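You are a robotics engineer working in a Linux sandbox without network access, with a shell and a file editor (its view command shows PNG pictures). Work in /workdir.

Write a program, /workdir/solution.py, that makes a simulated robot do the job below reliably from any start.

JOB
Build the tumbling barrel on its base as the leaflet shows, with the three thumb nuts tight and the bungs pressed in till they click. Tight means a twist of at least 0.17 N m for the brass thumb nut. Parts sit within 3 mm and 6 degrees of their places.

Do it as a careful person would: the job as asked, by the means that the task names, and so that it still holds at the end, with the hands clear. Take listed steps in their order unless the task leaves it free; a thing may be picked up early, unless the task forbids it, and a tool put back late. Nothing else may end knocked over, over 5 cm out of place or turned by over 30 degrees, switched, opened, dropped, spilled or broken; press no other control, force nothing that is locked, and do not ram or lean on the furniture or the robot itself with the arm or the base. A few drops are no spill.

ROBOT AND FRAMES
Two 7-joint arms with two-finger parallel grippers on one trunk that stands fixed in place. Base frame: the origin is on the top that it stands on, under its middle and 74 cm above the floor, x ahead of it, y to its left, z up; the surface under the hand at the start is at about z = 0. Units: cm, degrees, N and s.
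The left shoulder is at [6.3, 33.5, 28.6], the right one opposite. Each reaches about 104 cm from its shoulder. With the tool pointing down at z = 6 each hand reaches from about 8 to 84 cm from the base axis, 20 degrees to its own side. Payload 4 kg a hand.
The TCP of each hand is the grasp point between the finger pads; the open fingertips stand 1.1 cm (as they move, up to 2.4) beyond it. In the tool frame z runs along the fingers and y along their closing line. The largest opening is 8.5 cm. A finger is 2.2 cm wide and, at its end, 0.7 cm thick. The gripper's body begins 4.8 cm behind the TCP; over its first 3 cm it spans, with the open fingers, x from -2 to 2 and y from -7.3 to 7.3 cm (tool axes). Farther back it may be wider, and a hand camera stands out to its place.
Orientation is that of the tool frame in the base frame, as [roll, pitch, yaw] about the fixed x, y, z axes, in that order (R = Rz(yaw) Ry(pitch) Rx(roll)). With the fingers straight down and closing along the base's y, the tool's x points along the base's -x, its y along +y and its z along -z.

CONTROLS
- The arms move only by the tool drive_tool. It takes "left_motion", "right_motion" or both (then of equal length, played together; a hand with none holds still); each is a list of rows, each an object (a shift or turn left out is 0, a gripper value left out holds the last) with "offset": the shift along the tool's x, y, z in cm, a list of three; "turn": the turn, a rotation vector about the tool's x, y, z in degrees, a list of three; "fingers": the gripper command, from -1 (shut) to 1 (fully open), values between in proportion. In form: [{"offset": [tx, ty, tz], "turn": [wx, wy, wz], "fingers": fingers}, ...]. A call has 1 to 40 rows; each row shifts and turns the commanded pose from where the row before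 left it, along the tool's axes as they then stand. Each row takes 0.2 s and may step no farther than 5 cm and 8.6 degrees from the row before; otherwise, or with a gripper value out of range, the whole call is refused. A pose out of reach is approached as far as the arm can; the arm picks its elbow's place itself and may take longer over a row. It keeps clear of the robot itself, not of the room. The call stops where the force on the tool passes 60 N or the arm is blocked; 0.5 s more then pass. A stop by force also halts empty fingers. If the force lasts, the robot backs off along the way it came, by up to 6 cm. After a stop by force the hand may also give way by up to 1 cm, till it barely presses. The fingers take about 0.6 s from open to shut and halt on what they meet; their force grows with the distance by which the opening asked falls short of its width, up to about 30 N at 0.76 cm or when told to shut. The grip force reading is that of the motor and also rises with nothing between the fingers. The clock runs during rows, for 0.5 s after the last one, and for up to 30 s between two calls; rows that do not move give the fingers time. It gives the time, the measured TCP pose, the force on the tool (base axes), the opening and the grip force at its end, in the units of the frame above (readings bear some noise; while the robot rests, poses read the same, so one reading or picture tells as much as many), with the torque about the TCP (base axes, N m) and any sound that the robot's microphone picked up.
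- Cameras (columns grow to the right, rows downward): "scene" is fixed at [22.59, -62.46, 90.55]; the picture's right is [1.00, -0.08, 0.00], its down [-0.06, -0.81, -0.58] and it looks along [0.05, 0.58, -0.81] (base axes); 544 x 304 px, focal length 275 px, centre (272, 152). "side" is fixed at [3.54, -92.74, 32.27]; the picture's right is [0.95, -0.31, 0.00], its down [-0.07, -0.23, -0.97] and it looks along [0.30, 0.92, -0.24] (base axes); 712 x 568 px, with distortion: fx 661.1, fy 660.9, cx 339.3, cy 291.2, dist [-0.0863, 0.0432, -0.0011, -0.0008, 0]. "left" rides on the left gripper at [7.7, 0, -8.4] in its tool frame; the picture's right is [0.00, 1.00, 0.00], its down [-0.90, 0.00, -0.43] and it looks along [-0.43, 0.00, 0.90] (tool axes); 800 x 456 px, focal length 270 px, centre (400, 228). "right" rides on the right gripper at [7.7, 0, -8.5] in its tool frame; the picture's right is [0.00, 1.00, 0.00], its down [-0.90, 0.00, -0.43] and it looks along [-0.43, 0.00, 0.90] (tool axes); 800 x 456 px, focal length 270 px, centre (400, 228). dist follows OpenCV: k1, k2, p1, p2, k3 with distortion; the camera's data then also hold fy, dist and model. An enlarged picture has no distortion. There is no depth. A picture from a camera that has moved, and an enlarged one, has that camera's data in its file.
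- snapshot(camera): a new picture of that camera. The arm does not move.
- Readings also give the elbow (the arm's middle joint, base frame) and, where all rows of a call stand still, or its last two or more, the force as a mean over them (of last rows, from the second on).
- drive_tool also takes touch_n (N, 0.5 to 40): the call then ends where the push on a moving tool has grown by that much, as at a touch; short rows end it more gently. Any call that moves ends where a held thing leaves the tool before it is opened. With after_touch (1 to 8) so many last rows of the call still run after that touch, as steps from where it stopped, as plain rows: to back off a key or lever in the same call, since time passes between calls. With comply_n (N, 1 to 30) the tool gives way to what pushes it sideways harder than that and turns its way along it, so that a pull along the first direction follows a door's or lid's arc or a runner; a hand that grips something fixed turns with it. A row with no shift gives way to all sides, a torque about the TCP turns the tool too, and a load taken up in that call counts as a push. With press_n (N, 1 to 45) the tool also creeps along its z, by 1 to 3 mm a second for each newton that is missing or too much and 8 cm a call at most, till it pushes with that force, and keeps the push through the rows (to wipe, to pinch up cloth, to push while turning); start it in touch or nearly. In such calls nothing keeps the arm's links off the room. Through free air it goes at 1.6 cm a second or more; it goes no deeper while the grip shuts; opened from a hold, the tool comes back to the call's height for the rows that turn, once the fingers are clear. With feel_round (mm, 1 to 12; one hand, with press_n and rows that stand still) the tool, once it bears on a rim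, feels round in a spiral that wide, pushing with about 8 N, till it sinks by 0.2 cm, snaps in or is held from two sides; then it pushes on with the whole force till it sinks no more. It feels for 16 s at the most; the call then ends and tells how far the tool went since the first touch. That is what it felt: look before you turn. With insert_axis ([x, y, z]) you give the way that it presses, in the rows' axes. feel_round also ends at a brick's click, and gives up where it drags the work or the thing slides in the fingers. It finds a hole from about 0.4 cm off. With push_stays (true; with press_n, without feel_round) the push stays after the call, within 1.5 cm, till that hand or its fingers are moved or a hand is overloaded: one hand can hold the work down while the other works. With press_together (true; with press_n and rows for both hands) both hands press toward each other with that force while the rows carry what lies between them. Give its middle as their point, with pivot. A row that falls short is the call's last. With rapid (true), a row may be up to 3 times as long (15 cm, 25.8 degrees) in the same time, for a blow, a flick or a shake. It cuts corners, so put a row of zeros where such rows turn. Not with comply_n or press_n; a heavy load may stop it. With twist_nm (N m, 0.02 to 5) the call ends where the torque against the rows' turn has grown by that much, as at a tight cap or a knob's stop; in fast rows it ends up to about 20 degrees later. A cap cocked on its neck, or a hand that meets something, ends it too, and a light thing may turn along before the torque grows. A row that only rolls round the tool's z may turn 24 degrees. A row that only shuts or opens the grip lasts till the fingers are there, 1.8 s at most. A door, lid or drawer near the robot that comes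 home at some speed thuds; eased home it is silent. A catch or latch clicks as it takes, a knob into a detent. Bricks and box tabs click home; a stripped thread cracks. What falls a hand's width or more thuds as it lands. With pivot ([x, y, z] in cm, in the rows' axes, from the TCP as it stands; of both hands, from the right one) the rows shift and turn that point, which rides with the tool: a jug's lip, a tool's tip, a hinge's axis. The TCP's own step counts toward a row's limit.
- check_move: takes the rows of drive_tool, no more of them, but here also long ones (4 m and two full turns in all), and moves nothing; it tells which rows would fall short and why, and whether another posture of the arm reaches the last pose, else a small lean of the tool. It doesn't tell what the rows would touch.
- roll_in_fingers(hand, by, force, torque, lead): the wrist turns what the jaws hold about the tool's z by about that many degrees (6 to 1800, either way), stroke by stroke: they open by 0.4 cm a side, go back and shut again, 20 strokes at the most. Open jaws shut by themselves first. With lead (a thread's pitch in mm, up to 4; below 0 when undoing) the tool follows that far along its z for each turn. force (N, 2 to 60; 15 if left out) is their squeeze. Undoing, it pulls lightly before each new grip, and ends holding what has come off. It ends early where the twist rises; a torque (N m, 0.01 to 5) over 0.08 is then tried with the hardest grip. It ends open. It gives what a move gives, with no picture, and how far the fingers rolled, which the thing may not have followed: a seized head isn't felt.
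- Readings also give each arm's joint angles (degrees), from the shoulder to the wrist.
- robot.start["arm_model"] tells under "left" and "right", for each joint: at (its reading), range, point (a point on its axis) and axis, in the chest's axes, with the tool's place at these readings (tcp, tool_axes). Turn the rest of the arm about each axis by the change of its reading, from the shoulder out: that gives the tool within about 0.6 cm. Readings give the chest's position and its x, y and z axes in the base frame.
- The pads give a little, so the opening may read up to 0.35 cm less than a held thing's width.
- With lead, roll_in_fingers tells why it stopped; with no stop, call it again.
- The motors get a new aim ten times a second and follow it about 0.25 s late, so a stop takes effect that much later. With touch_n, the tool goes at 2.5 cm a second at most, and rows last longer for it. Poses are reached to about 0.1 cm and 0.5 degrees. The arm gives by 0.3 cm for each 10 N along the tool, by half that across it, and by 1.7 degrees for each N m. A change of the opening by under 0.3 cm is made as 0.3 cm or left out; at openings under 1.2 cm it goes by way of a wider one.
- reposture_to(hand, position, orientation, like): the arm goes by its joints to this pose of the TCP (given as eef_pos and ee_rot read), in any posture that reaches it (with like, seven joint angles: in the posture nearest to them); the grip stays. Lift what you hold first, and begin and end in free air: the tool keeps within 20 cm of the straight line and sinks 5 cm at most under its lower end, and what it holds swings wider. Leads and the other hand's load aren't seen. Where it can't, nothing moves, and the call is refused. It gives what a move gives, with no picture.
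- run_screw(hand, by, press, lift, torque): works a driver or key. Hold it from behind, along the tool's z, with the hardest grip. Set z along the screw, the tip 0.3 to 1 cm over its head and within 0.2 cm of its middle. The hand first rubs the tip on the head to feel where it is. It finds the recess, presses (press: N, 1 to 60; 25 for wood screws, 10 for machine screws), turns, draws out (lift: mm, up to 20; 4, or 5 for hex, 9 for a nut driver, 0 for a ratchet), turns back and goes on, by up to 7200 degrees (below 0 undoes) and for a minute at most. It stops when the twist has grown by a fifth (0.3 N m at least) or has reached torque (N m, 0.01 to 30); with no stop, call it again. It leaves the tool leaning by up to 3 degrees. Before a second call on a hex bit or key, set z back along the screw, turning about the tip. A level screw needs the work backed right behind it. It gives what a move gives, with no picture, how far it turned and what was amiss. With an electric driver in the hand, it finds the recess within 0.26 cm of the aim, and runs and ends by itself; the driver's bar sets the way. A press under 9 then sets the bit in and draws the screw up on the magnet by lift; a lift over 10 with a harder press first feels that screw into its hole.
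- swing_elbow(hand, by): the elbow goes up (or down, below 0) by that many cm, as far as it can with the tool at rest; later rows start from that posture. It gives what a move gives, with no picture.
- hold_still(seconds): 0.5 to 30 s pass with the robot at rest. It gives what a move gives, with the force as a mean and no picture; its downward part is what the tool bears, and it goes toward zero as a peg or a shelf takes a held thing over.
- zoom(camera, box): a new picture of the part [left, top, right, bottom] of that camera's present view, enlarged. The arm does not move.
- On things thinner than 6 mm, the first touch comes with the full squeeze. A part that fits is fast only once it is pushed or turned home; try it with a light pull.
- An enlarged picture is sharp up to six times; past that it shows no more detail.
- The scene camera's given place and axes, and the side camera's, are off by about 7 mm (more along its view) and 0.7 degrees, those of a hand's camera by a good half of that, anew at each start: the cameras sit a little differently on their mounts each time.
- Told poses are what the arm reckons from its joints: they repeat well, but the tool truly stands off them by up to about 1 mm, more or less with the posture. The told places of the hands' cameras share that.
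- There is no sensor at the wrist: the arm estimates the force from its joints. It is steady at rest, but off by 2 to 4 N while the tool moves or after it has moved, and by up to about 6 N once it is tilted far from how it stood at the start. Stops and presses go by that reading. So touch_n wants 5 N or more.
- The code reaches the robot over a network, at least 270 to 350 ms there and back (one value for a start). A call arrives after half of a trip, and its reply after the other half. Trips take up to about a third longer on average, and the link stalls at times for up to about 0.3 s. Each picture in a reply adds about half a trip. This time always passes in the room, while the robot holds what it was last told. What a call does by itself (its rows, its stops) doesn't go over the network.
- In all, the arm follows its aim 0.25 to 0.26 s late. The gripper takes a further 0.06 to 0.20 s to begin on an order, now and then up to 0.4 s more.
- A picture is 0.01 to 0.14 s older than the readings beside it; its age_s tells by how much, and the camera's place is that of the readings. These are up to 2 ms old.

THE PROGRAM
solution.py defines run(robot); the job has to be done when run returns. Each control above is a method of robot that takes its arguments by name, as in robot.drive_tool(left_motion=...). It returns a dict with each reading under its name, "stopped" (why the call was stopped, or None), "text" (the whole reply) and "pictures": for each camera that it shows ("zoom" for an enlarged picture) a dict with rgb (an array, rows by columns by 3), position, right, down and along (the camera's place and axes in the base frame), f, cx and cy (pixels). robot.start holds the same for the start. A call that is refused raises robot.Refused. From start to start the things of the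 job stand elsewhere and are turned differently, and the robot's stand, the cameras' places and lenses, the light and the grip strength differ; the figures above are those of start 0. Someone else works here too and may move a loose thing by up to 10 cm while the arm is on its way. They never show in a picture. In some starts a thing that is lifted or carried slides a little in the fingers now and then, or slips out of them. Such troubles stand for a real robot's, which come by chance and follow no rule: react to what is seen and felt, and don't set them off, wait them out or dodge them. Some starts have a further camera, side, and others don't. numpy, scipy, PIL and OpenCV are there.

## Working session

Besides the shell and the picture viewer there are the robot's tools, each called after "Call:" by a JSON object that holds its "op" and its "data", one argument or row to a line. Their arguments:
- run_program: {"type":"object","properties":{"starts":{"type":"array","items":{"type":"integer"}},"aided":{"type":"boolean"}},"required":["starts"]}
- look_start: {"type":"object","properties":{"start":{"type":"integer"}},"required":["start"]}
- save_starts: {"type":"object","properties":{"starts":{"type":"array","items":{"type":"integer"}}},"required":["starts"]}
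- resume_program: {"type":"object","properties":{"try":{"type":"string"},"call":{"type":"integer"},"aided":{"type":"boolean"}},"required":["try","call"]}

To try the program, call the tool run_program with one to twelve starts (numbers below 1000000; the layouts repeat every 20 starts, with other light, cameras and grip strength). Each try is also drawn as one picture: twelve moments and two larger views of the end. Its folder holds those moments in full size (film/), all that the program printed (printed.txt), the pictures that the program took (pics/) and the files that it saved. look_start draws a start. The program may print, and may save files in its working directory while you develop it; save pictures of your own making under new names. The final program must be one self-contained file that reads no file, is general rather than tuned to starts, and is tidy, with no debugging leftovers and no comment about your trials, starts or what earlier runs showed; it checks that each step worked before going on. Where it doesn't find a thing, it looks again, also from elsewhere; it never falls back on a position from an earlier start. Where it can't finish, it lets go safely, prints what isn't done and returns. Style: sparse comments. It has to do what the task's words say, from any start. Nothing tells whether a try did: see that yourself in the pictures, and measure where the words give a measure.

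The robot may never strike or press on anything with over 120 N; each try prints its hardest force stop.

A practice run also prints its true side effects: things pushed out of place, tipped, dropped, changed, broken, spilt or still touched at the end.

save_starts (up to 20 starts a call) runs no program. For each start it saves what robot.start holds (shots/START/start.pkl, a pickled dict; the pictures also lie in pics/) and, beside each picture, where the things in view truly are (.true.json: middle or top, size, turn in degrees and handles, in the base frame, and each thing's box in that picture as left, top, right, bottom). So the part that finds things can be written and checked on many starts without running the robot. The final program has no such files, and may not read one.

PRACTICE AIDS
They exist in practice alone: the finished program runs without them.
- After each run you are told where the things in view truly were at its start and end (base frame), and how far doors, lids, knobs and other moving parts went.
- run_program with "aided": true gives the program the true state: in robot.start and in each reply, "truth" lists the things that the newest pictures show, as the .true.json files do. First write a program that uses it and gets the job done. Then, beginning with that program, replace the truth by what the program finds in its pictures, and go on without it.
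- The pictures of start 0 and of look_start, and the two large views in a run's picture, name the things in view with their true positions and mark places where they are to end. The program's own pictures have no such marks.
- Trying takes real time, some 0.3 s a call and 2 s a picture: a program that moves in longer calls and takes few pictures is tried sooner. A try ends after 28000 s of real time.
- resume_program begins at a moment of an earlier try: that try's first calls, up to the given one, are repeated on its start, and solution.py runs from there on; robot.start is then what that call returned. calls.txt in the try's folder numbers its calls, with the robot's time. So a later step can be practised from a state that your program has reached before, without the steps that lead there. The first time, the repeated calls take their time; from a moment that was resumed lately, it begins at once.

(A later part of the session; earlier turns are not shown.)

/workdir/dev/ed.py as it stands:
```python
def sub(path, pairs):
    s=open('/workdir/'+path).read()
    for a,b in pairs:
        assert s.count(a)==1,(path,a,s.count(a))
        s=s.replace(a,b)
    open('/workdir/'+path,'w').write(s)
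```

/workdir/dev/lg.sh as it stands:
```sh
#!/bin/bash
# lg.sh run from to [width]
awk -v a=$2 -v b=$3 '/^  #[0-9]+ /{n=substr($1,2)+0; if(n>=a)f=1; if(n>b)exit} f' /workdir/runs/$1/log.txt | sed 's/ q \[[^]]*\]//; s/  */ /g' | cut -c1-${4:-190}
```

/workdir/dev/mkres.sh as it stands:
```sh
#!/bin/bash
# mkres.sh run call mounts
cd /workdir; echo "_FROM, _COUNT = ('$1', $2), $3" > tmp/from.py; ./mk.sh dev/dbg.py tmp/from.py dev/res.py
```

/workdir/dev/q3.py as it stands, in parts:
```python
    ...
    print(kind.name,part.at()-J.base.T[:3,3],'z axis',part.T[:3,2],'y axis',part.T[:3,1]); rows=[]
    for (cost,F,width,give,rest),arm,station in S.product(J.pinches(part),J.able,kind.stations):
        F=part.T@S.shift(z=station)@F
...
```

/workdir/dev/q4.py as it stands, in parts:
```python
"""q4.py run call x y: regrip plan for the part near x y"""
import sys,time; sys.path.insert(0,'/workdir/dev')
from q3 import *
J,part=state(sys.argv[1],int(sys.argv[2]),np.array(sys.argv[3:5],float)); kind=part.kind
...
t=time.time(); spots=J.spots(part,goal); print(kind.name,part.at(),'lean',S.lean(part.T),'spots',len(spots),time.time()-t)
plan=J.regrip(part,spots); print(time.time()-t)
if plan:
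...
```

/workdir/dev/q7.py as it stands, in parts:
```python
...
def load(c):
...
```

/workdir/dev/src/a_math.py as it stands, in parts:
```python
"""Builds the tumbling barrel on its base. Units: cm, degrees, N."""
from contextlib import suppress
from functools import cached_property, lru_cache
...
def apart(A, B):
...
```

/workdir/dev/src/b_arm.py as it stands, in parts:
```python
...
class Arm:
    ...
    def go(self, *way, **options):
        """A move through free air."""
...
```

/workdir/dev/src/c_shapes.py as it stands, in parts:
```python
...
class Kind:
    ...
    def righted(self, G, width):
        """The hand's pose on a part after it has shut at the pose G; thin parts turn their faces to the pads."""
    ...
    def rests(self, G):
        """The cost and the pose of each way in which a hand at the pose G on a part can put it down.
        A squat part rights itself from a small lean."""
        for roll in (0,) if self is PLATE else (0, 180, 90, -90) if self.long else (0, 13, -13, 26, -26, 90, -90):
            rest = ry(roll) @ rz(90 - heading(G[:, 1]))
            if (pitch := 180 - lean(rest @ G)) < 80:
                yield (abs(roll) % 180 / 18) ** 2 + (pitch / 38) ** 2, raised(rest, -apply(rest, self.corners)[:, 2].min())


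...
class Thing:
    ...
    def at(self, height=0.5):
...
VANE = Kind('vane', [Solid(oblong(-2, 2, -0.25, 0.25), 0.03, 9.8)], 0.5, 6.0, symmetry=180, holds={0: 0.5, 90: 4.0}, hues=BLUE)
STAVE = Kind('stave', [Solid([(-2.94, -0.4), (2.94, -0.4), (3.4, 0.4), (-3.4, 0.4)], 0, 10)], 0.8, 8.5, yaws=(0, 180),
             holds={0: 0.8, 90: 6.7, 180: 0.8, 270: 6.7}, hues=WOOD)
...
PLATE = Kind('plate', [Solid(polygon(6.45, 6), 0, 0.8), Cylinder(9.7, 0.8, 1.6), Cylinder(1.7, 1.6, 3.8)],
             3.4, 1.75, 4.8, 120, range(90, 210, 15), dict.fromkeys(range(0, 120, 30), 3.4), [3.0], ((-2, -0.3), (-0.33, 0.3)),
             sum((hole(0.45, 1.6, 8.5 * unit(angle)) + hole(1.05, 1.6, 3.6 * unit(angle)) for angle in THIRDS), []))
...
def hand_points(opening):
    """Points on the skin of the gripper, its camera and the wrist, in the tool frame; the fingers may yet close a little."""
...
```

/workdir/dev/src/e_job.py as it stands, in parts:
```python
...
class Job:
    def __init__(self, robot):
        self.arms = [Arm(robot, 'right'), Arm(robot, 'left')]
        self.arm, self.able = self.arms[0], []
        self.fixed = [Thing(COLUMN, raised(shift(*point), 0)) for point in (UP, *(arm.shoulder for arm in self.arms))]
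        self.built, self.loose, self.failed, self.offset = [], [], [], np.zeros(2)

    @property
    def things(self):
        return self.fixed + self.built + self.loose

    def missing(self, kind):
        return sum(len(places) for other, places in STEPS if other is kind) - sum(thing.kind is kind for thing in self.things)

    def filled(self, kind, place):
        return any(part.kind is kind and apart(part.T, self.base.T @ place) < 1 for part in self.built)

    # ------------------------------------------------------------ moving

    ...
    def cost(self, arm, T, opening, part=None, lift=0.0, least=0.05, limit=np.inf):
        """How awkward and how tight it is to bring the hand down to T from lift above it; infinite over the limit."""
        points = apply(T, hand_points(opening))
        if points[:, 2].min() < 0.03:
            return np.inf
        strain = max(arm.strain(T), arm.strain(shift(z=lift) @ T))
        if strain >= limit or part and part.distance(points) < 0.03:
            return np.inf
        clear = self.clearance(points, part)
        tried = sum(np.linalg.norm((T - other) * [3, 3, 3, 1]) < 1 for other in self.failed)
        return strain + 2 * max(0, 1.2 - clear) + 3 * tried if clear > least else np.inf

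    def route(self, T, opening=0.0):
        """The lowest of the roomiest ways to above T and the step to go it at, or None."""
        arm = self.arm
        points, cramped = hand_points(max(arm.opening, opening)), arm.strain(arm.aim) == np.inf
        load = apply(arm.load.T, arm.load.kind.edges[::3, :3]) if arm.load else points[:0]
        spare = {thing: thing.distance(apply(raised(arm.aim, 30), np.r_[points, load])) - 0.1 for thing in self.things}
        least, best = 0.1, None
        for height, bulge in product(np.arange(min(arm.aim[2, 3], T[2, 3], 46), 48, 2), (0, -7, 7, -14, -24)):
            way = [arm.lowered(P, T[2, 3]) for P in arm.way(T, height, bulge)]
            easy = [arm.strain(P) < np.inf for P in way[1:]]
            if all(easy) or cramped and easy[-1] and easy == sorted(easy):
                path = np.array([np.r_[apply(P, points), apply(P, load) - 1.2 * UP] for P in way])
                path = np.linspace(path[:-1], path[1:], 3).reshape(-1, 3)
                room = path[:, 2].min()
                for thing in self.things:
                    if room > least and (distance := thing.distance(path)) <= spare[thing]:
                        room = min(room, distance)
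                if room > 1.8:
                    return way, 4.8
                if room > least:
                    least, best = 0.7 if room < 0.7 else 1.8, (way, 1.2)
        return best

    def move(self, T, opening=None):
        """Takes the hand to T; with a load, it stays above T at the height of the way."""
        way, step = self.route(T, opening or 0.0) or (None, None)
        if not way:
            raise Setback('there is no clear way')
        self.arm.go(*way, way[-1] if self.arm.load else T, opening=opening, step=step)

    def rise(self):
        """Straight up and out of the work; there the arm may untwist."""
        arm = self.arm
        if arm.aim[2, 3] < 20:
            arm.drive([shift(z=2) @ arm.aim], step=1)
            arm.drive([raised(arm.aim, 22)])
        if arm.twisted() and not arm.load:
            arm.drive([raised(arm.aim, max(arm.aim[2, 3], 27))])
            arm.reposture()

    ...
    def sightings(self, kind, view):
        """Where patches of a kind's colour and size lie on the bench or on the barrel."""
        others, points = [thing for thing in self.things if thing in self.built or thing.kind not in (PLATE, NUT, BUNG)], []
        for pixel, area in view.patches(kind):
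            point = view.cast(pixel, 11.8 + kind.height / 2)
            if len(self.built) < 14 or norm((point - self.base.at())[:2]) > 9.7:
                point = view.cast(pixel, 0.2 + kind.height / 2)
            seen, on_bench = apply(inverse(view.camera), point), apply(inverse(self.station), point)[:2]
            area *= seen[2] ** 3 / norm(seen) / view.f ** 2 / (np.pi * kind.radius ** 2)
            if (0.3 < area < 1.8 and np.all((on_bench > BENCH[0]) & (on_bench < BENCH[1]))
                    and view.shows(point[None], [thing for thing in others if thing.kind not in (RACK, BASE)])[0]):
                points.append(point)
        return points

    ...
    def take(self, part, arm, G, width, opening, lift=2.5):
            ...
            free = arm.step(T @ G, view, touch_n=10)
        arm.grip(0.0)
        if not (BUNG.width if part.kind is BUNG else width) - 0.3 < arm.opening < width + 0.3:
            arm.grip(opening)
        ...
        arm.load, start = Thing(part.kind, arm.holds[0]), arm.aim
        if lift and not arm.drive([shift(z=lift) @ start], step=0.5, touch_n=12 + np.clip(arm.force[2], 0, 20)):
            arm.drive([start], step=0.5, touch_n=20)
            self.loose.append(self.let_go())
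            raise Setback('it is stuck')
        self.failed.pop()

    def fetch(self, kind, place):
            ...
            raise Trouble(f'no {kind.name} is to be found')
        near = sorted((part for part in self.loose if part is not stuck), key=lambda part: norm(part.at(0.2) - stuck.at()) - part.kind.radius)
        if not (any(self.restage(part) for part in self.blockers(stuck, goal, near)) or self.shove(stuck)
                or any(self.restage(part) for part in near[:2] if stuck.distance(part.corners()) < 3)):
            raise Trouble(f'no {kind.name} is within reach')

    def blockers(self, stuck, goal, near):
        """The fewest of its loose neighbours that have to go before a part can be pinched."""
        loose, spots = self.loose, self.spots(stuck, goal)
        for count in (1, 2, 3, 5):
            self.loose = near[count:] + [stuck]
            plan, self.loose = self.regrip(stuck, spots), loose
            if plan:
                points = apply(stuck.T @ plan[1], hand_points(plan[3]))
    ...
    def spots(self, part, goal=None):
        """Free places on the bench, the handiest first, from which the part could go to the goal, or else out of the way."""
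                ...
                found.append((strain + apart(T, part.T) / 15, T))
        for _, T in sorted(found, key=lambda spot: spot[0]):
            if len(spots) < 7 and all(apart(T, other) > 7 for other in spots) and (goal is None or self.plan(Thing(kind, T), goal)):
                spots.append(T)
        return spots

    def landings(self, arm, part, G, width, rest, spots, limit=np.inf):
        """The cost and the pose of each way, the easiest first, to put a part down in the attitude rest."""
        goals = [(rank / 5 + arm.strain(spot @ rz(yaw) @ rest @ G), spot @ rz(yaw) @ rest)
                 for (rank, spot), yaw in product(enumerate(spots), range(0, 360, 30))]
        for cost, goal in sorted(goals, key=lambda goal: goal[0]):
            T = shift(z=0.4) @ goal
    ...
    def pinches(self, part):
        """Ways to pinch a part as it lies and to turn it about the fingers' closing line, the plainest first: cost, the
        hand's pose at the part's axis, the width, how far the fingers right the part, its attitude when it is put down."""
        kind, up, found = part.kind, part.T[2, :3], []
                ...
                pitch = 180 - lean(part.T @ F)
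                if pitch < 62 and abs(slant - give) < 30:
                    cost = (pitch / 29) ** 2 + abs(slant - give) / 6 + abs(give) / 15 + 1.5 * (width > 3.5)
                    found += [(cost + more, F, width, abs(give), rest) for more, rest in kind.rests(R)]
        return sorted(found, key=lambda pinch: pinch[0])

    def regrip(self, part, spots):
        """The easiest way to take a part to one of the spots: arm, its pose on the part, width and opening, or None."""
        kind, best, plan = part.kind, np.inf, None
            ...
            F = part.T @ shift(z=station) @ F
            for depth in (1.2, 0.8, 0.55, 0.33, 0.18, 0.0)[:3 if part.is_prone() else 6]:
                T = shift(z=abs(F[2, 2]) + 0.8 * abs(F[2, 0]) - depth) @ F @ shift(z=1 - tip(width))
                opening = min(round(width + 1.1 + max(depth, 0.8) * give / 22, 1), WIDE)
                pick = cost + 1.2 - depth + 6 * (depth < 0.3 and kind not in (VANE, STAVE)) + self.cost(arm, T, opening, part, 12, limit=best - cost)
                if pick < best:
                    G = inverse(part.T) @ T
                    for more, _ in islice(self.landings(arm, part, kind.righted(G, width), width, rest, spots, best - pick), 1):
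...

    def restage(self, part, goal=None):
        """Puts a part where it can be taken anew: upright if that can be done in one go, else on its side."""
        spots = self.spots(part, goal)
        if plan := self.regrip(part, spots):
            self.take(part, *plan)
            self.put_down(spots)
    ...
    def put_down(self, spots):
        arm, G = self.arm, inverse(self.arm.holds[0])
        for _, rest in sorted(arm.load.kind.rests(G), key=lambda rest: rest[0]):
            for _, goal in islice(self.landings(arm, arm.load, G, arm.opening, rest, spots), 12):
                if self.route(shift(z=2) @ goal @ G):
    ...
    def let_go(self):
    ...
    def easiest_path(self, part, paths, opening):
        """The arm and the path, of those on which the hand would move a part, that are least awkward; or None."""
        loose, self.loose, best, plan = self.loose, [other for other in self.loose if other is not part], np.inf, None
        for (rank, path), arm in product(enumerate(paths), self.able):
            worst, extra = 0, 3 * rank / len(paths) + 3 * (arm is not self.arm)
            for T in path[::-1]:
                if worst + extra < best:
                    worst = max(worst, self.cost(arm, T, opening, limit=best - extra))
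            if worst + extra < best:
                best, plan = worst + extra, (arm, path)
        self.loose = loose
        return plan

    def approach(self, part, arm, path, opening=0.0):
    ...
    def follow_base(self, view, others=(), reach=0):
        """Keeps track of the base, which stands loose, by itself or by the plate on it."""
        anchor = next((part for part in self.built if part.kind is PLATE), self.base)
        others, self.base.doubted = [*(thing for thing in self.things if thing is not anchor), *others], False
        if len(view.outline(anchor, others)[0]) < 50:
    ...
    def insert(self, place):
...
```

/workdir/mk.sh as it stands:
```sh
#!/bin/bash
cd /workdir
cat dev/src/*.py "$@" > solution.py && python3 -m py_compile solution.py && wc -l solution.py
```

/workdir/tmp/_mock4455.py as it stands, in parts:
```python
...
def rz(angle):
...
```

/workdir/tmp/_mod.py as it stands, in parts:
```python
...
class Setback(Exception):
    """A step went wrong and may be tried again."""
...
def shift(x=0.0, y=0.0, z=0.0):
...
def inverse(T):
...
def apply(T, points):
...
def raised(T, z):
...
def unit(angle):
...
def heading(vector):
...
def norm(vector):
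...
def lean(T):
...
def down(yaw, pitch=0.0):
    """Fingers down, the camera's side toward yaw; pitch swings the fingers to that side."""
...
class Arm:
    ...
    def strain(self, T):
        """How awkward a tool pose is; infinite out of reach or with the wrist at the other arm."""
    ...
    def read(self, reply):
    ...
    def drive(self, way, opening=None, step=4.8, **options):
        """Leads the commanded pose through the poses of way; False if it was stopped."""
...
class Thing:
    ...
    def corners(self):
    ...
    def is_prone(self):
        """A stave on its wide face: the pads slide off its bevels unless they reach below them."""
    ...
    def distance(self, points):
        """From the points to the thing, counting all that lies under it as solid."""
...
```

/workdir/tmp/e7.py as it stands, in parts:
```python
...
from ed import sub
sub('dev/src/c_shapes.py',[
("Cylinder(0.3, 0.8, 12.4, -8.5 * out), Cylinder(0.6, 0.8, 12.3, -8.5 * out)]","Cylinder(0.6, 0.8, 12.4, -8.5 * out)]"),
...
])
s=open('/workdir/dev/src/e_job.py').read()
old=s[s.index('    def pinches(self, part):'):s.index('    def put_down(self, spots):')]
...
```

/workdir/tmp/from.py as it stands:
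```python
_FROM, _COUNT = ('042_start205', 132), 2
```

View /workdir/tmp/a.png

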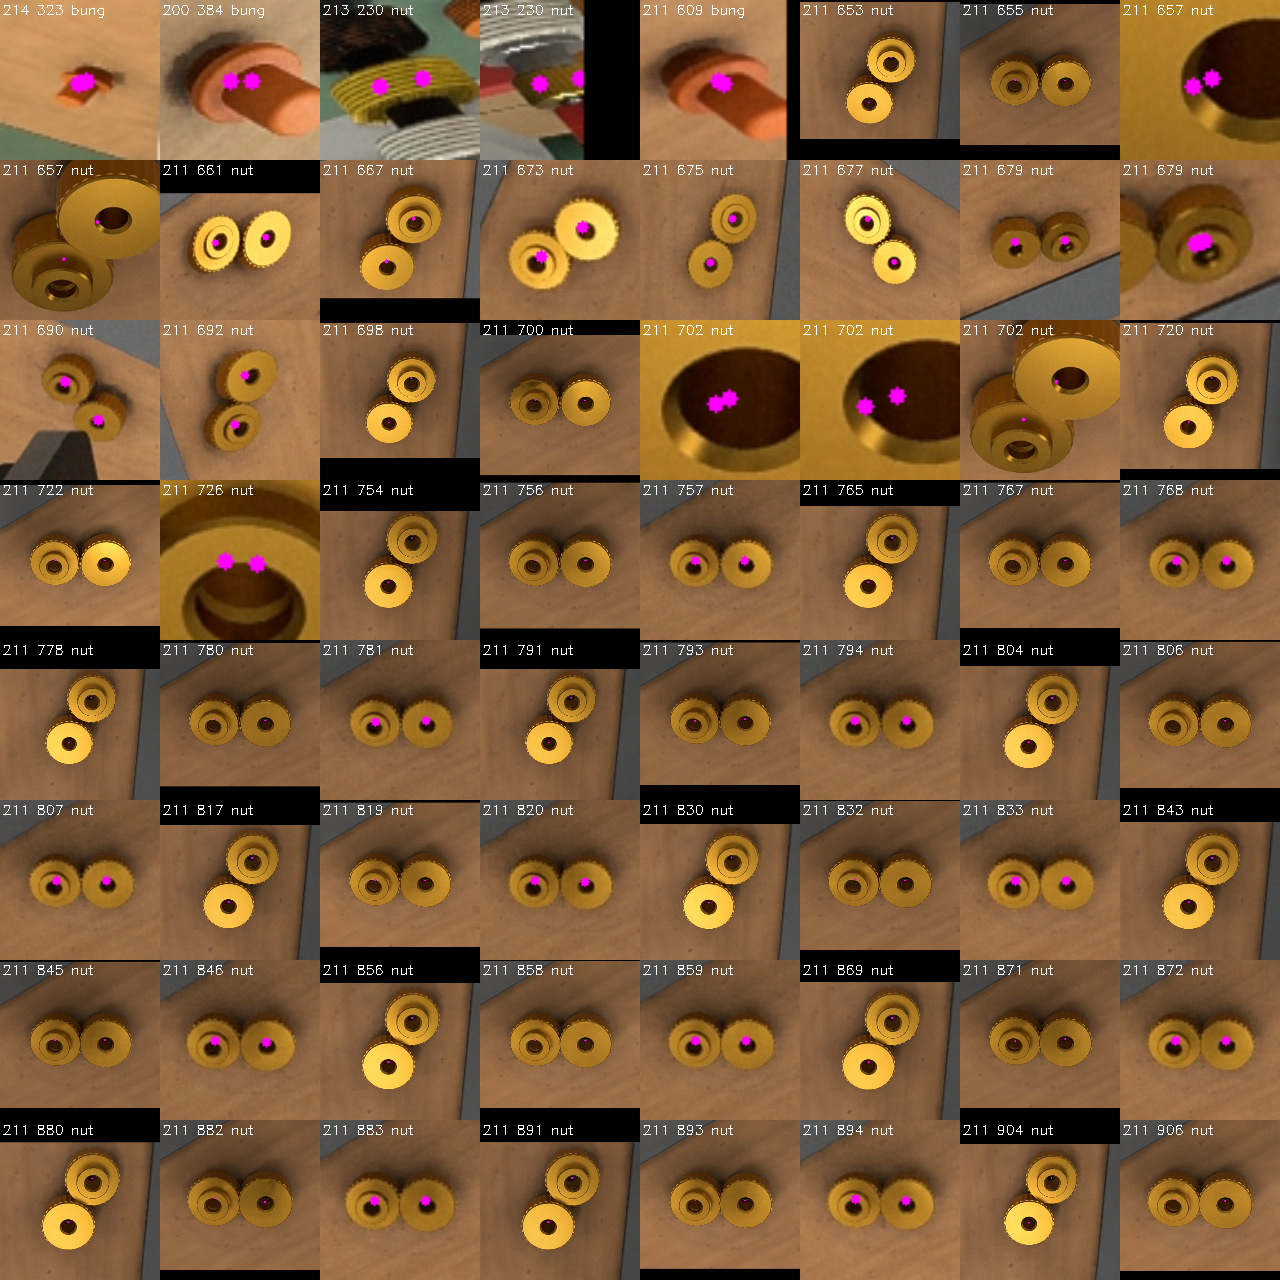

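```bash
cd /workdir && cat > tmp/e1.py <<'EOF'
import sys; sys.path.insert(0,'/workdir/dev')
from ed import sub
sub('dev/src/e_job.py',[
('''                or any(self.restage(part) for part in near[:2] if stuck.distance(part.corners()) < 3)):''',
 '''                or any(self.restage(part) for part in near[:2] if stuck.distance(part.corners()) < 3)
                or self.restage(stuck, goal, tight=True)):'''),
('''    def regrip(self, part, spots):
        """The easiest way to take a part to one of the spots: arm, its pose on the part, width and opening, or None."""''',
 '''    def regrip(self, part, spots, tight=False):
        """The easiest way to take a part to one of the spots: arm, its pose on the part, width and opening, or None.
        In a tight place the fingers may brush other things and make do with a poor hold."""'''),
('''[:3 if part.is_prone() else 6]:''','''[:3 if part.is_prone() and not tight else 6]:'''),
('''                pick = cost + 1.2 - depth + 6 * (depth < 0.3 and kind not in (VANE, STAVE)) + self.cost(arm, T, opening, part, 12, limit=best - cost)
''','''                pick = cost + 1.2 - depth + 6 * (depth < 0.3 and kind not in (VANE, STAVE))
                pick += self.cost(arm, T, opening, part, 12, -0.3 if tight else 0.05, best - cost)
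'''),
('''    def restage(self, part, goal=None):''','''    def restage(self, part, goal=None, tight=False):'''),
('''        if plan := self.regrip(part, spots):
            self.take''','''        if plan := self.regrip(part, spots, tight):
            self.take'''),
('''        return strain + 2 * max(0, 1.2 - clear) + 3 * tried if clear > least else np.inf''',
 '''        return strain + 2 * max(0, 1.2 - clear) + 30 * max(0, -clear) + 3 * tried if clear > least else np.inf'''),
])
EOF
python3 tmp/e1.py; sed -i 's/plan=J.regrip(part,spots);/plan=J.regrip(part,spots,len(sys.argv)>5);/' dev/q4.py; python3 dev/q4.py 044_start212 493 39 17 t; python3 dev/q4.py 044_start210 735 40 -10 t; python3 dev/q3.py 044_start210 735 40 -10; dev/lg.sh 044_start210 725 737 200
```

```text
stave [38.99 17.17  1.79] lean 89.0120401003388 spots 7 0.7538561820983887
1.7661914825439453
right [38.81 20.34  3.4 ] pitch 47.904918510342895 6.7 7.8
rest 1.4 lean 180 pitch 45 [np.float64(0.4), np.float64(0.4), np.float64(0.5)]
rest 26.4 lean 90 pitch 45 [np.float64(2.1), np.float64(2.2), np.float64(2.3)]
stave [ 39.9  -10.56   5.35] lean 27.09485545389323 spots 0 2.1279780864715576
9.50181794166565
stave [ 3.33 -5.56  5.35] z axis [-0.33  0.32  0.89] y axis [ 0.66 -0.6   0.46]
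right 0.8 pitch 14 st 8.7 0.55 [(-0.16, 'vane'), (0.49, 'stave'), (0.57, 'axle')]
right 0.8 pitch 14 st 8.7 0.33 [(-0.16, 'vane'), (0.49, 'stave'), (0.57, 'axle')]
right 0.8 pitch 14 st 8.7 0.18 [(-0.16, 'vane'), (0.49, 'stave'), (0.57, 'axle')]
right 0.8 pitch 14 st 8.7 0 [(-0.16, 'vane'), (0.49, 'stave'), (0.57, 'axle')]
left 0.8 pitch 14 st 8.7 0.55 [(-0.16, 'vane'), (0.49, 'stave'), (0.57, 'axle')]
left 0.8 pitch 14 st 8.7 0.33 [(-0.16, 'vane'), (0.49, 'stave'), (0.57, 'axle')]
5400
 #725 1796 l drive 18 [ 39.67 -10.49 23.99] [180. 0. -0.1] F [ 1.6 1.3 -1.5] op 8.51 
 #727 1801 l drive 14 [39.71 -3.67 22.85] [-180. 19.8 90.3] F [-0.6 -0.7 0.5] op 8.51 
 #729 1810 l drive 37 [ 28.05 -10.51 35.93] [179.6 19.9 179.7] F [ 0.3 -0.3 -0.1] op 8.51 
 best [724, 726, 728, 730] search stave 0.58 [0.58 0.57 0.57 0.57 0.56 0.57 0.24] [38.28 -8.96 9.88] yaw 47.5 lean 153.0 moved [ 0.08 -0.03 -0.08] ERR [0.02 0.07 0.03] tilt 152
> examine stave [38.28 -8.96 9.88] yaw 47.5 lean 153.0 cpu 320
 #731 1825 l drive 11 [ 39.95 -10.52 22.09] [ 179.6 0.2 -119.7] F [0.5 0.6 0.3] op 8.51 
 #733 1830 l drive 18 [ 39.96 -10.52 22.09] [-179.6 0. 0.2] F [ 1.9 0.1 -0.7] op 8.51 
 best [732, 734] examine stave 0.76 [0.76 0.76 0.42 0.76 0.44] [38.27 -8.96 9.8 ] yaw 47.3 lean 152.9 moved [-0.01 -0. -0.08] ERR [-0. 0.04 -0.05] tilt 152
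 -> examine True cpu 321
> restage stave [ 41.53 -12.15 0.9 ] yaw -132.7 lean 27.1 [39.35 -9.86 0.8 ] yaw -150.1 lean 0.0 cpu 321
 -> restage False cpu 330
> shove stave [ 41.53 -12.15 0.9 ] yaw -132.7 lean 27.1 cpu 358
 -> shove False cpu 358
!!! mount Trouble no stave is within reach
GAVE UP stave no stave is within reach [([33.5, -10.1, 5.8], 4), ([30.9, -4.9, 5.8], 0), ([39.3, -0.2, 5.8], 0), ([42.4, -5.0, 5.8], 4), ([39.9, -10.6, 5.4], 152), ([33.8, -0.1, 5.8], 0)]
 #736 1869 l drive 27 [31.22 69.02 35.88] [-179.9 -0.1 55. ] F [ 0.5 0.2 -1.3] op 8.51 
 #737 1870 l drive 1 [31.2 69.03 35.59] [-179.9 -0.2 54.9] F [-0.2 0.2 -1.1] op 8.51 
ALL [('stave', [33.5, -10.1, 5.8], 4), ('stave', [30.9, -4.9, 5.8], 0), ('stave', [39.3, -0.2, 5.8], 0), ('stave', [42.4, -5.0, 5.8], 4), ('stave', [39.9, -10.6, 5.4], 152), ('stave', [33.8, -0.1, 5.8
```

```bash
cd /workdir && cat > tmp/e1.py <<'EOF'
import sys; sys.path.insert(0,'/workdir/dev')
from ed import sub
sub('dev/src/a_math.py',[('from contextlib import suppress','from contextlib import contextmanager, suppress')])
sub('dev/src/e_job.py',[
('''    def missing(self, kind):''','''    @contextmanager
    def without(self, *parts):
        """For plans made as if these loose parts were gone."""
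        loose, self.loose = self.loose, [part for part in self.loose if part not in parts]
        yield
        self.loose = loose

    def missing(self, kind):'''),
('''        loose, spots = self.loose, self.spots(stuck, goal)
        for count in (1, 2, 3, 5):
            self.loose = near[count:] + [stuck]
            plan, self.loose = self.regrip(stuck, spots), loose
''','''        spots = self.spots(stuck, goal)
        for count in (1, 2, 3, 5):
            with self.without(*near[:count]):
                plan = self.regrip(stuck, spots)
'''),
('''        for _, T in sorted(found, key=lambda spot: spot[0]):
            if len(spots) < 7 and all(apart(T, other) > 7 for other in spots) and (goal is None or self.plan(Thing(kind, T), goal)):
                spots.append(T)
''','''        with self.without(part):
            for _, T in sorted(found, key=lambda spot: spot[0]):
                if len(spots) < 7 and all(apart(T, other) > 7 for other in spots) and (goal is None or self.plan(Thing(kind, T), goal)):
                    spots.append(T)
'''),
('''        loose, self.loose, best, plan = self.loose, [other for other in self.loose if other is not part], np.inf, None
        for (rank, path), arm in product(enumerate(paths), self.able):
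            worst, extra = 0, 3 * rank / len(paths) + 3 * (arm is not self.arm)
            for T in path[::-1]:
                if worst + extra < best:
                    worst = max(worst, self.cost(arm, T, opening, limit=best - extra))
            if worst + extra < best:
                best, plan = worst + extra, (arm, path)
        self.loose = loose
        return plan
''','''        best, plan = np.inf, None
        with self.without(part):
            for (rank, path), arm in product(enumerate(paths), self.able):
                worst, extra = 0, 3 * rank / len(paths) + 3 * (arm is not self.arm)
                for T in path[::-1]:
                    if worst + extra < best:
                        worst = max(worst, self.cost(arm, T, opening, limit=best - extra))
                if worst + extra < best:
                    best, plan = worst + extra, (arm, path)
        return plan
'''),
])
EOF
python3 tmp/e1.py;  python3 dev/q4.py 044_start210 735 40 -10 t;  python3 dev/q4.py 044_start210 735 40 -10; dev/lg.sh 044_start214 600 625 200
```

```text
stave [ 39.9  -10.56   5.35] lean 27.09485545389323 spots 6 0.8371176719665527
4.8113908767700195
left [38.22 -9.51 10.97] pitch 17.652263295071208 0.8 2.5
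rest 0.2 lean 0 pitch 22 []
rest 28.9 lean 90 pitch 75 []
stave [ 39.9  -10.56   5.35] lean 27.09485545389323 spots 6 0.8271684646606445
9.015618562698364
 #601 1766 r drive 3 [ 40.17 -36.61 6.46] [-178. -1.4 -59.9] F [-0.6 -1. -1.1] op 4.05 
 best [602] take nut 0.72 [0.72 0.74] [ 40.23 -36.61 -0.03] yaw -179.8 lean 2.4 moved [-0. -0.02 0. ] 
 #603 1770 r drive 9 {'touch_n': 10} [ 40.06 -36.72 2.87] [-178.1 -1. -59.6] F [ 0.5 -0.9 -0.1] op 4.05 
 best [604] take nut 0.70 [0.7 0.75] [ 40.23 -36.6 -0.02] yaw -179.7 lean 2.3 moved [0. 0.01 0.01] 
 #605 1772 r drive 1 [ 40.08 -36.71 2.9 ] [-178. -1. -59.6] F [ 0.5 -0.4 0.2] op 2.52 
 #606 1773 r drive 5 {'touch_n': np.float64(12.2)} [ 40.11 -36.64 5.36] [-178. -1.1 -59.6] F [ 0.1 -1.4 -1.9] op 2.52 
> insert [ 7.36 -4.25 11.6 ] yaw -30.0 lean 0.0 cpu 188
DROPPED nut row 13 of 24
 #607 1780 r drive 24 [ 42.8 -29.5 19.36] [180. -0.9 29.6] F [-0.4 -1.4 0. ] op 0.0 dropped
!!! insert Setback it slipped out of the fingers
 #608 1782 r drive 2 [ 42.73 -29.59 21.4 ] [180. -1. 29.6] F [-0.1 0.2 -0.9] op 0.0 
 #609 1783 r drive 1 [ 42.78 -29.5 21.96] [180. -1. 29.6] F [ 0.1 -1.2 -1.4] op 0.0 
> search nut [ 42.82 -29.49 4. ] cpu 190
 #610 1788 r drive 14 [ 42.82 -29.52 24. ] [-179.9 -0.2 -60.2] F [-0.5 -1.6 -0.3] op 8.48 
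> examine nut [ 40.57 -26.22 -0. ] yaw 0.0 lean 0.0 cpu 190
 #612 1790 r drive 4 [ 40.55 -26.32 16.75] [180. -0.2 -60.1] F [-0.3 -0.3 -0.6] op 8.48 
 #614 1794 r drive 11 [ 46.1 -26.33 15.77] [179.8 20. 0. ] F [-0.5 -1.1 0.1] op 8.48 
 best [613, 615] examine nut 0.63 [0.44 0.5 0.63 0.29 0.37] [ 40.61 -26.29 0.96] yaw 1.7 lean 20.7 moved [ 0.04 -0.07 0.96] 
 -> examine True cpu 191
> restage nut [ 40.61 -26.29 0.96] yaw -58.9 lean 20.7 [ 43.82 -24.28 11.6 ] yaw -30.7 lean 0.0 cpu 191
 -> restage False cpu 231
> shove nut [ 40.61 -26.29 0.96] yaw -58.9 lean 20.7 cpu 378
 -> shove False cpu 394
!!! mount Trouble no nut is within reach
GAVE UP nut no nut is within reach [([29.0, -24.2, 12.4], 0)]
 #617 1827 r drive 3 [ 46.09 -26.24 17.84] [179.8 19.9 0. ] F [-2.1 -0.6 -0.3] op 8.48 
 #618 1828 r drive 1 [ 46.05 -26.26 22.07] [179.9 19.7 0. ] F [-2.7 -0.9 0.5] op 8.48 
 #619 1832 r drive 14 [ 31.15 -69.06 35.73] [-180. -0.4 -54.9] F [ 0. -1.7 -0.9] op 8.48 
ALL [('stave', [33.6, -24.8, 5.8], 180), ('stave', [30.8, -20.0, 5.8], 0), ('stave', [33.7, -15.1, 5.8], 0), ('stave', [39.3, -15.2, 5.8], 0), ('stave', [42.0, -20.0, 5.8], 0), ('stave', [39.2, -24.8,
```

```bash
cd /workdir && cat > tmp/e1.py <<'EOF'
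import sys; sys.path.insert(0,'/workdir/dev')
from ed import sub
sub('dev/src/e_job.py',[
('''        self.built, self.loose, self.failed, self.offset = [], [], [], np.zeros(2)
''','''        self.built, self.loose, self.ignored, self.failed, self.offset = [], [], (), [], np.zeros(2)
'''),
('''        return self.fixed + self.built + self.loose

    @contextmanager
    def without(self, *parts):
        """For plans made as if these loose parts were gone."""
        loose, self.loose = self.loose, [part for part in self.loose if part not in parts]
        yield
        self.loose = loose
''','''        return [thing for thing in self.fixed + self.built + self.loose if thing not in self.ignored]

    @property
    def roof(self):
        """The plate, once it is mounted."""
        return next((part for part in self.built if part.kind is PLATE), None)

    @contextmanager
    def without(self, *things):
        """For plans made as if these things were gone."""
        self.ignored = things
        yield
        self.ignored = ()
'''),
('''    def route(self, T, opening=0.0):''','''    def squeeze(self, arm, T, opening, part, lift, limit):
        """The cost of a pinch at which the fingers may brush other things or reach in under the plate."""
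        points = apply(T, hand_points(opening))
        if self.roof and self.roof.distance(points[points[:, 2] > 6]) < 0.3:
            return np.inf
        with self.without(self.roof):
            cost = self.cost(arm, T, opening, part, lift, -0.3, limit)
        return cost if cost == np.inf else max(cost, self.cost(arm, self.beside(shift(z=2.5) @ T, opening), opening, part, lift, -0.3))

    def beside(self, T, opening):
        """The pose, drawn out from under the plate if the hand is there."""
        points, out = apply(T, hand_points(opening)), unit(heading(T[:3, 3] - self.base.at())) if self.roof else None
        if not self.roof or T[2, 3] > 9 or self.roof.distance(points) > 0:
            return T
        return next(shift(*run * out) @ T for run in range(1, 60) if self.roof.distance(points + run * out) > 1.2)

    def route(self, T, opening=0.0):'''),
('''        way, step = self.route(T, opening or 0.0) or (None, None)
        if not way:
            raise Setback('there is no clear way')
        self.arm.go(*way, way[-1] if self.arm.load else T, opening=opening, step=step)
''','''        beside = self.beside(T, opening or 0.0)
        way, step = self.route(beside, opening or 0.0) or (None, None)
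        if not way:
            raise Setback('there is no clear way')
        self.arm.go(*way, *(way[-1:] if self.arm.load else [beside, T]), opening=opening, step=step)
'''),
('''            arm.drive([shift(z=2) @ arm.aim], step=1)
            arm.drive([raised(arm.aim, 22)])
''','''            arm.drive([shift(z=2) @ arm.aim, self.beside(shift(z=2) @ arm.aim, arm.opening)], step=1)
            arm.drive([raised(arm.aim, 22)])
'''),
('''        if lift and not arm.drive([shift(z=lift) @ start], step=0.5, touch_n=12 + np.clip(arm.force[2], 0, 20)):
            arm.drive([start], step=0.5, touch_n=20)
            self.loose.append(self.let_go())
            raise Setback('it is stuck')
''','''        way = [shift(z=lift) @ start, self.beside(shift(z=lift) @ start, width)]
        if lift and not arm.drive(way, step=0.5, touch_n=12 + np.clip(arm.force[2], 0, 20)):
            arm.drive([start], step=0.5, touch_n=20)
            self.loose.append(self.let_go())
            raise Setback('it is stuck')
'''),
('''        near = sorted((part for part in self.loose if part is not stuck), key=lambda part: norm(part.at(0.2) - stuck.at()) - part.kind.radius)
''','''        near = sorted((part for part in self.loose if part is not stuck and apart(part.T, stuck.T) < 25),
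                      key=lambda part: norm(part.at(0.2) - stuck.at()) - part.kind.radius)
'''),
('''        for count in (1, 2, 3, 5):
''','''        for count in (1, 2, 3, 5)[:len(near)]:
'''),
('''        hand's pose at the part's axis, the width, how far the fingers right the part, its attitude when it is put down."""''',
 '''        hand's pose at the part's axis, the width, how far the fingers right the part, and how it can be put down."""'''),
('''                if pitch < 62 and abs(slant - give) < 30:
                    cost = (pitch / 29) ** 2 + abs(slant - give) / 6 + abs(give) / 15 + 1.5 * (width > 3.5)
                    found += [(cost + more, F, width, abs(give), rest) for more, rest in kind.rests(R)]
''','''                if pitch < 62 and abs(slant - give) < 30 and (rests := kind.rests(R)):
                    cost = (pitch / 29) ** 2 + abs(slant - give) / 6 + abs(give) / 15 + 1.5 * (width > 3.5) + rests[0][0]
                    found.append((cost, F, width, abs(give), [(more - rests[0][0], rest) for more, rest in rests]))
'''),
('''        """The easiest way to take a part to one of the spots: arm, its pose on the part, width and opening, or None.
        In a tight place the fingers may brush other things and make do with a poor hold."""
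        kind, best, plan = part.kind, np.inf, None
        for (cost, F, width, give, rest), arm, station in''','''        """The easiest way to take a part to one of the spots: arm, its pose on the part, width and opening, or None."""
        kind, best, plan = part.kind, np.inf, None
        for (cost, F, width, give, rests), arm, station in'''),
('''                pick += self.cost(arm, T, opening, part, 12, -0.3 if tight else 0.05, best - cost)
                if pick < best:
                    G = inverse(part.T) @ T
                    for more, _ in islice(self.landings(arm, part, kind.righted(G, width), width, rest, spots, best - pick), 1):
                        best, plan = pick + more, (arm, G, width, opening)
                    break
''','''                pick += (self.squeeze if tight else self.cost)(arm, T, opening, part, 12, limit=best - cost)
                if pick < best:
                    G = inverse(part.T) @ T
                    for more, rest in rests:
                        for last, _ in islice(self.landings(arm, part, kind.righted(G, width), width, rest, spots, best - pick - more), 1):
                            best, plan = pick + more + last, (arm, G, width, opening)
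                    break
'''),
('''        goals = [(rank / 5 + arm.strain(spot @ rz(yaw) @ rest @ G), spot @ rz(yaw) @ rest)
                 for (rank, spot), yaw in product(enumerate(spots), range(0, 360, 30))]
''','''        goals = [(rank / 5 + arm.strain(spot @ rz(yaw) @ rest @ G), spot @ rz(yaw) @ rest)
                 for (rank, spot), yaw in product(enumerate(spots), range(0, 360, 30)) if rank / 5 < limit]
'''),
('''        for _, rest in sorted(arm.load.kind.rests(G), key=lambda rest: rest[0]):
''','''        for _, rest in arm.load.kind.rests(G):
'''),
('''        anchor = next((part for part in self.built if part.kind is PLATE), self.base)
''','''        anchor = self.roof or self.base
'''),
('''            if len(self.built) < 14 or norm(''','''            if not self.roof or norm('''),
])
sub('dev/src/c_shapes.py',[
('''        """The cost and the pose of each way in which a hand at the pose G on a part can put it down.
        A squat part rights itself from a small lean."""
''','''        """The cost and the pose of each way, the easiest first, in which a hand at the pose G on a part can put it down.
        A squat part rights itself from a small lean."""
        found = []
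'''),
('''                yield (abs(roll) % 180 / 18) ** 2 + (pitch / 38) ** 2, raised(rest, -apply(rest, self.corners)[:, 2].min())
''','''                found.append(((abs(roll) % 180 / 18) ** 2 + (pitch / 38) ** 2, raised(rest, -apply(rest, self.corners)[:, 2].min())))
        return sorted(found, key=lambda way: way[0])
''')])
EOF
python3 tmp/e1.py; python3 - <<'EOF'
import re
s=open('/workdir/dev/q3.py').read()
s=s.replace('(cost,F,width,give,rest),arm','(cost,F,width,give,rests),arm'); open('/workdir/dev/q3.py','w').write(s)
EOF
python3 dev/q4.py 044_start210 735 40 -10 t;  python3 dev/q4.py 044_start214 616 40.6 -26.3; python3 dev/q4.py 044_start214 616 40.6 -26.3 t; python3 dev/q4.py 044_start212 493 39 17 t
```

```text
stave [ 39.9  -10.56   5.35] lean 27.09485545389323 spots 6 0.7680399417877197
4.617096900939941
left [38.22 -9.51 10.97] pitch 17.652263295071208 0.8 2.5
rest 0.2 lean 0 pitch 22 []
rest 28.9 lean 90 pitch 75 []
nut [ 40.74 -26.52   1.67] lean 20.74373110280095 spots 7 1.2083024978637695
10.109455823898315
nut [ 40.74 -26.52   1.67] lean 20.74373110280095 spots 7 0.9997260570526123
2.1329104900360107
right [ 41.43 -27.65   3.18] pitch 50.74373110280095 2.5 3.6
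rest 0.6 lean 0 pitch 30 [np.float64(0.0), np.float64(0.1), np.float64(0.2)]
rest 0.7 lean 13 pitch 17 [np.float64(0.0), np.float64(0.0), np.float64(0.0)]
rest 1.8 lean 13 pitch 43 [np.float64(0.2), np.float64(0.2), np.float64(0.3)]
rest 2.1 lean 26 pitch 4 [np.float64(0.0), np.float64(0.0), np.float64(0.0)]
rest 4.3 lean 26 pitch 56 []
rest 27.5 lean 90 pitch 60 [np.float64(3.3), np.float64(3.6), np.float64(3.7)]
stave [38.99 17.17  1.79] lean 89.0120401003388 spots 7 0.8163743019104004
2.0114314556121826
right [38.81 20.34  3.4 ] pitch 47.904918510342895 6.7 7.8
rest 1.4 lean 180 pitch 45 [np.float64(0.4), np.float64(0.4), np.float64(0.5)]
rest 26.4 lean 90 pitch 45 [np.float64(2.1), np.float64(2.2), np.float64(2.3)]
```

```bash
cd /workdir && dev/mkres.sh 044_start214 615 1; grep -n "^ *61[3-7]\b" runs/044_start214/calls.txt | head; sed -n 612,618p runs/044_start214/calls.txt | cut -c1-150
```

```text
1917 solution.py
613:613 1780.5 s drive_tool
614:614 1781.8 s drive_tool
615:615 1782.8 s drive_tool
616:616 1787.6 s drive_tool
617:617 1787.9 s zoom
612 1778.3 s drive_tool
613 1780.5 s drive_tool
614 1781.8 s drive_tool
615 1782.8 s drive_tool
616 1787.6 s drive_tool
617 1787.9 s zoom
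618 1789.9 s drive_tool
```

Call:
{"op": "resume_program", "data": {
  "try": "044_start214",
  "call": 616,
  "aided": true
}}

```text
start 214: the program ran to its end; ended at 2220 s after 91 calls; force stops 0; side effects: none; picture: runs/045_start214/film.png
truly, at the start (base frame, cm): wooden stave middle [26.5, -2.0, 5.6], turned -90.0 degrees; wooden stave middle [30.5, -2.0, 5.6], turned -90.0 degrees; wooden stave middle [34.5, -2.0, 5.6], turned -90.0 degrees; wooden stave middle [38.5, -2.0, 5.6], turned -90.0 degrees; wooden stave middle [42.5, -2.0, 5.6], turned -90.0 degrees; wooden stave middle [46.5, -2.0, 5.6], turned -90.0 degrees; blue vane middle [26.5, 7.5, 5.5], turned -90.0 degrees; blue vane middle [31.0, 7.5, 5.5], turned -90.0 degrees; blue vane middle [35.5, 7.5, 5.5], turned -90.0 degrees; six-sided axle middle [44.0, 7.5, 7.6], turned -90.0 degrees; spacer tube middle [29.5, 14.4, 5.6], turned -90.0 degrees; spacer tube middle [36.5, 14.4, 5.6], turned -90.0 degrees; spacer tube middle [43.5, 14.4, 5.6], turned -90.0 degrees; green end plate middle [23.9, -49.6, 1.9], turned 12.0 degrees; brass thumb nut middle [57.4, -49.0, 0.8], turned -104.0 degrees; orange bung middle [22.4, -21.7, 1.2], turned -71.0 degrees
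truly, at the end (base frame, cm): wooden stave middle [33.6, -24.8, 5.8], turned -31.0 degrees; wooden stave middle [30.8, -20.0, 5.8], turned 89.0 degrees; wooden stave middle [33.7, -15.1, 5.8], turned 29.0 degrees; wooden stave middle [39.3, -15.2, 5.8], turned -31.0 degrees; wooden stave middle [42.0, -20.1, 5.8], turned -91.0 degrees; wooden stave middle [39.3, -24.8, 5.8], turned 30.0 degrees; blue vane middle [36.4, -23.2, 5.7], turned -91.0 degrees; blue vane middle [33.7, -18.4, 5.7], turned -31.0 degrees; blue vane middle [39.2, -18.5, 5.7], turned 29.0 degrees; six-sided axle middle [36.4, -20.0, 7.8], turned -61.0 degrees; spacer tube middle [43.7, -24.3, 5.8], turned 179.0 degrees; spacer tube middle [29.0, -24.1, 5.8], turned -121.0 degrees; spacer tube middle [36.6, -11.5, 5.8], turned -46.0 degrees; green end plate middle [36.5, -20.1, 11.9], turned 149.0 degrees; brass thumb nut middle [29.0, -24.2, 12.4], turned 79.0 degrees; orange bung middle [22.4, -21.7, 1.2], turned -71.0 degrees
done
```

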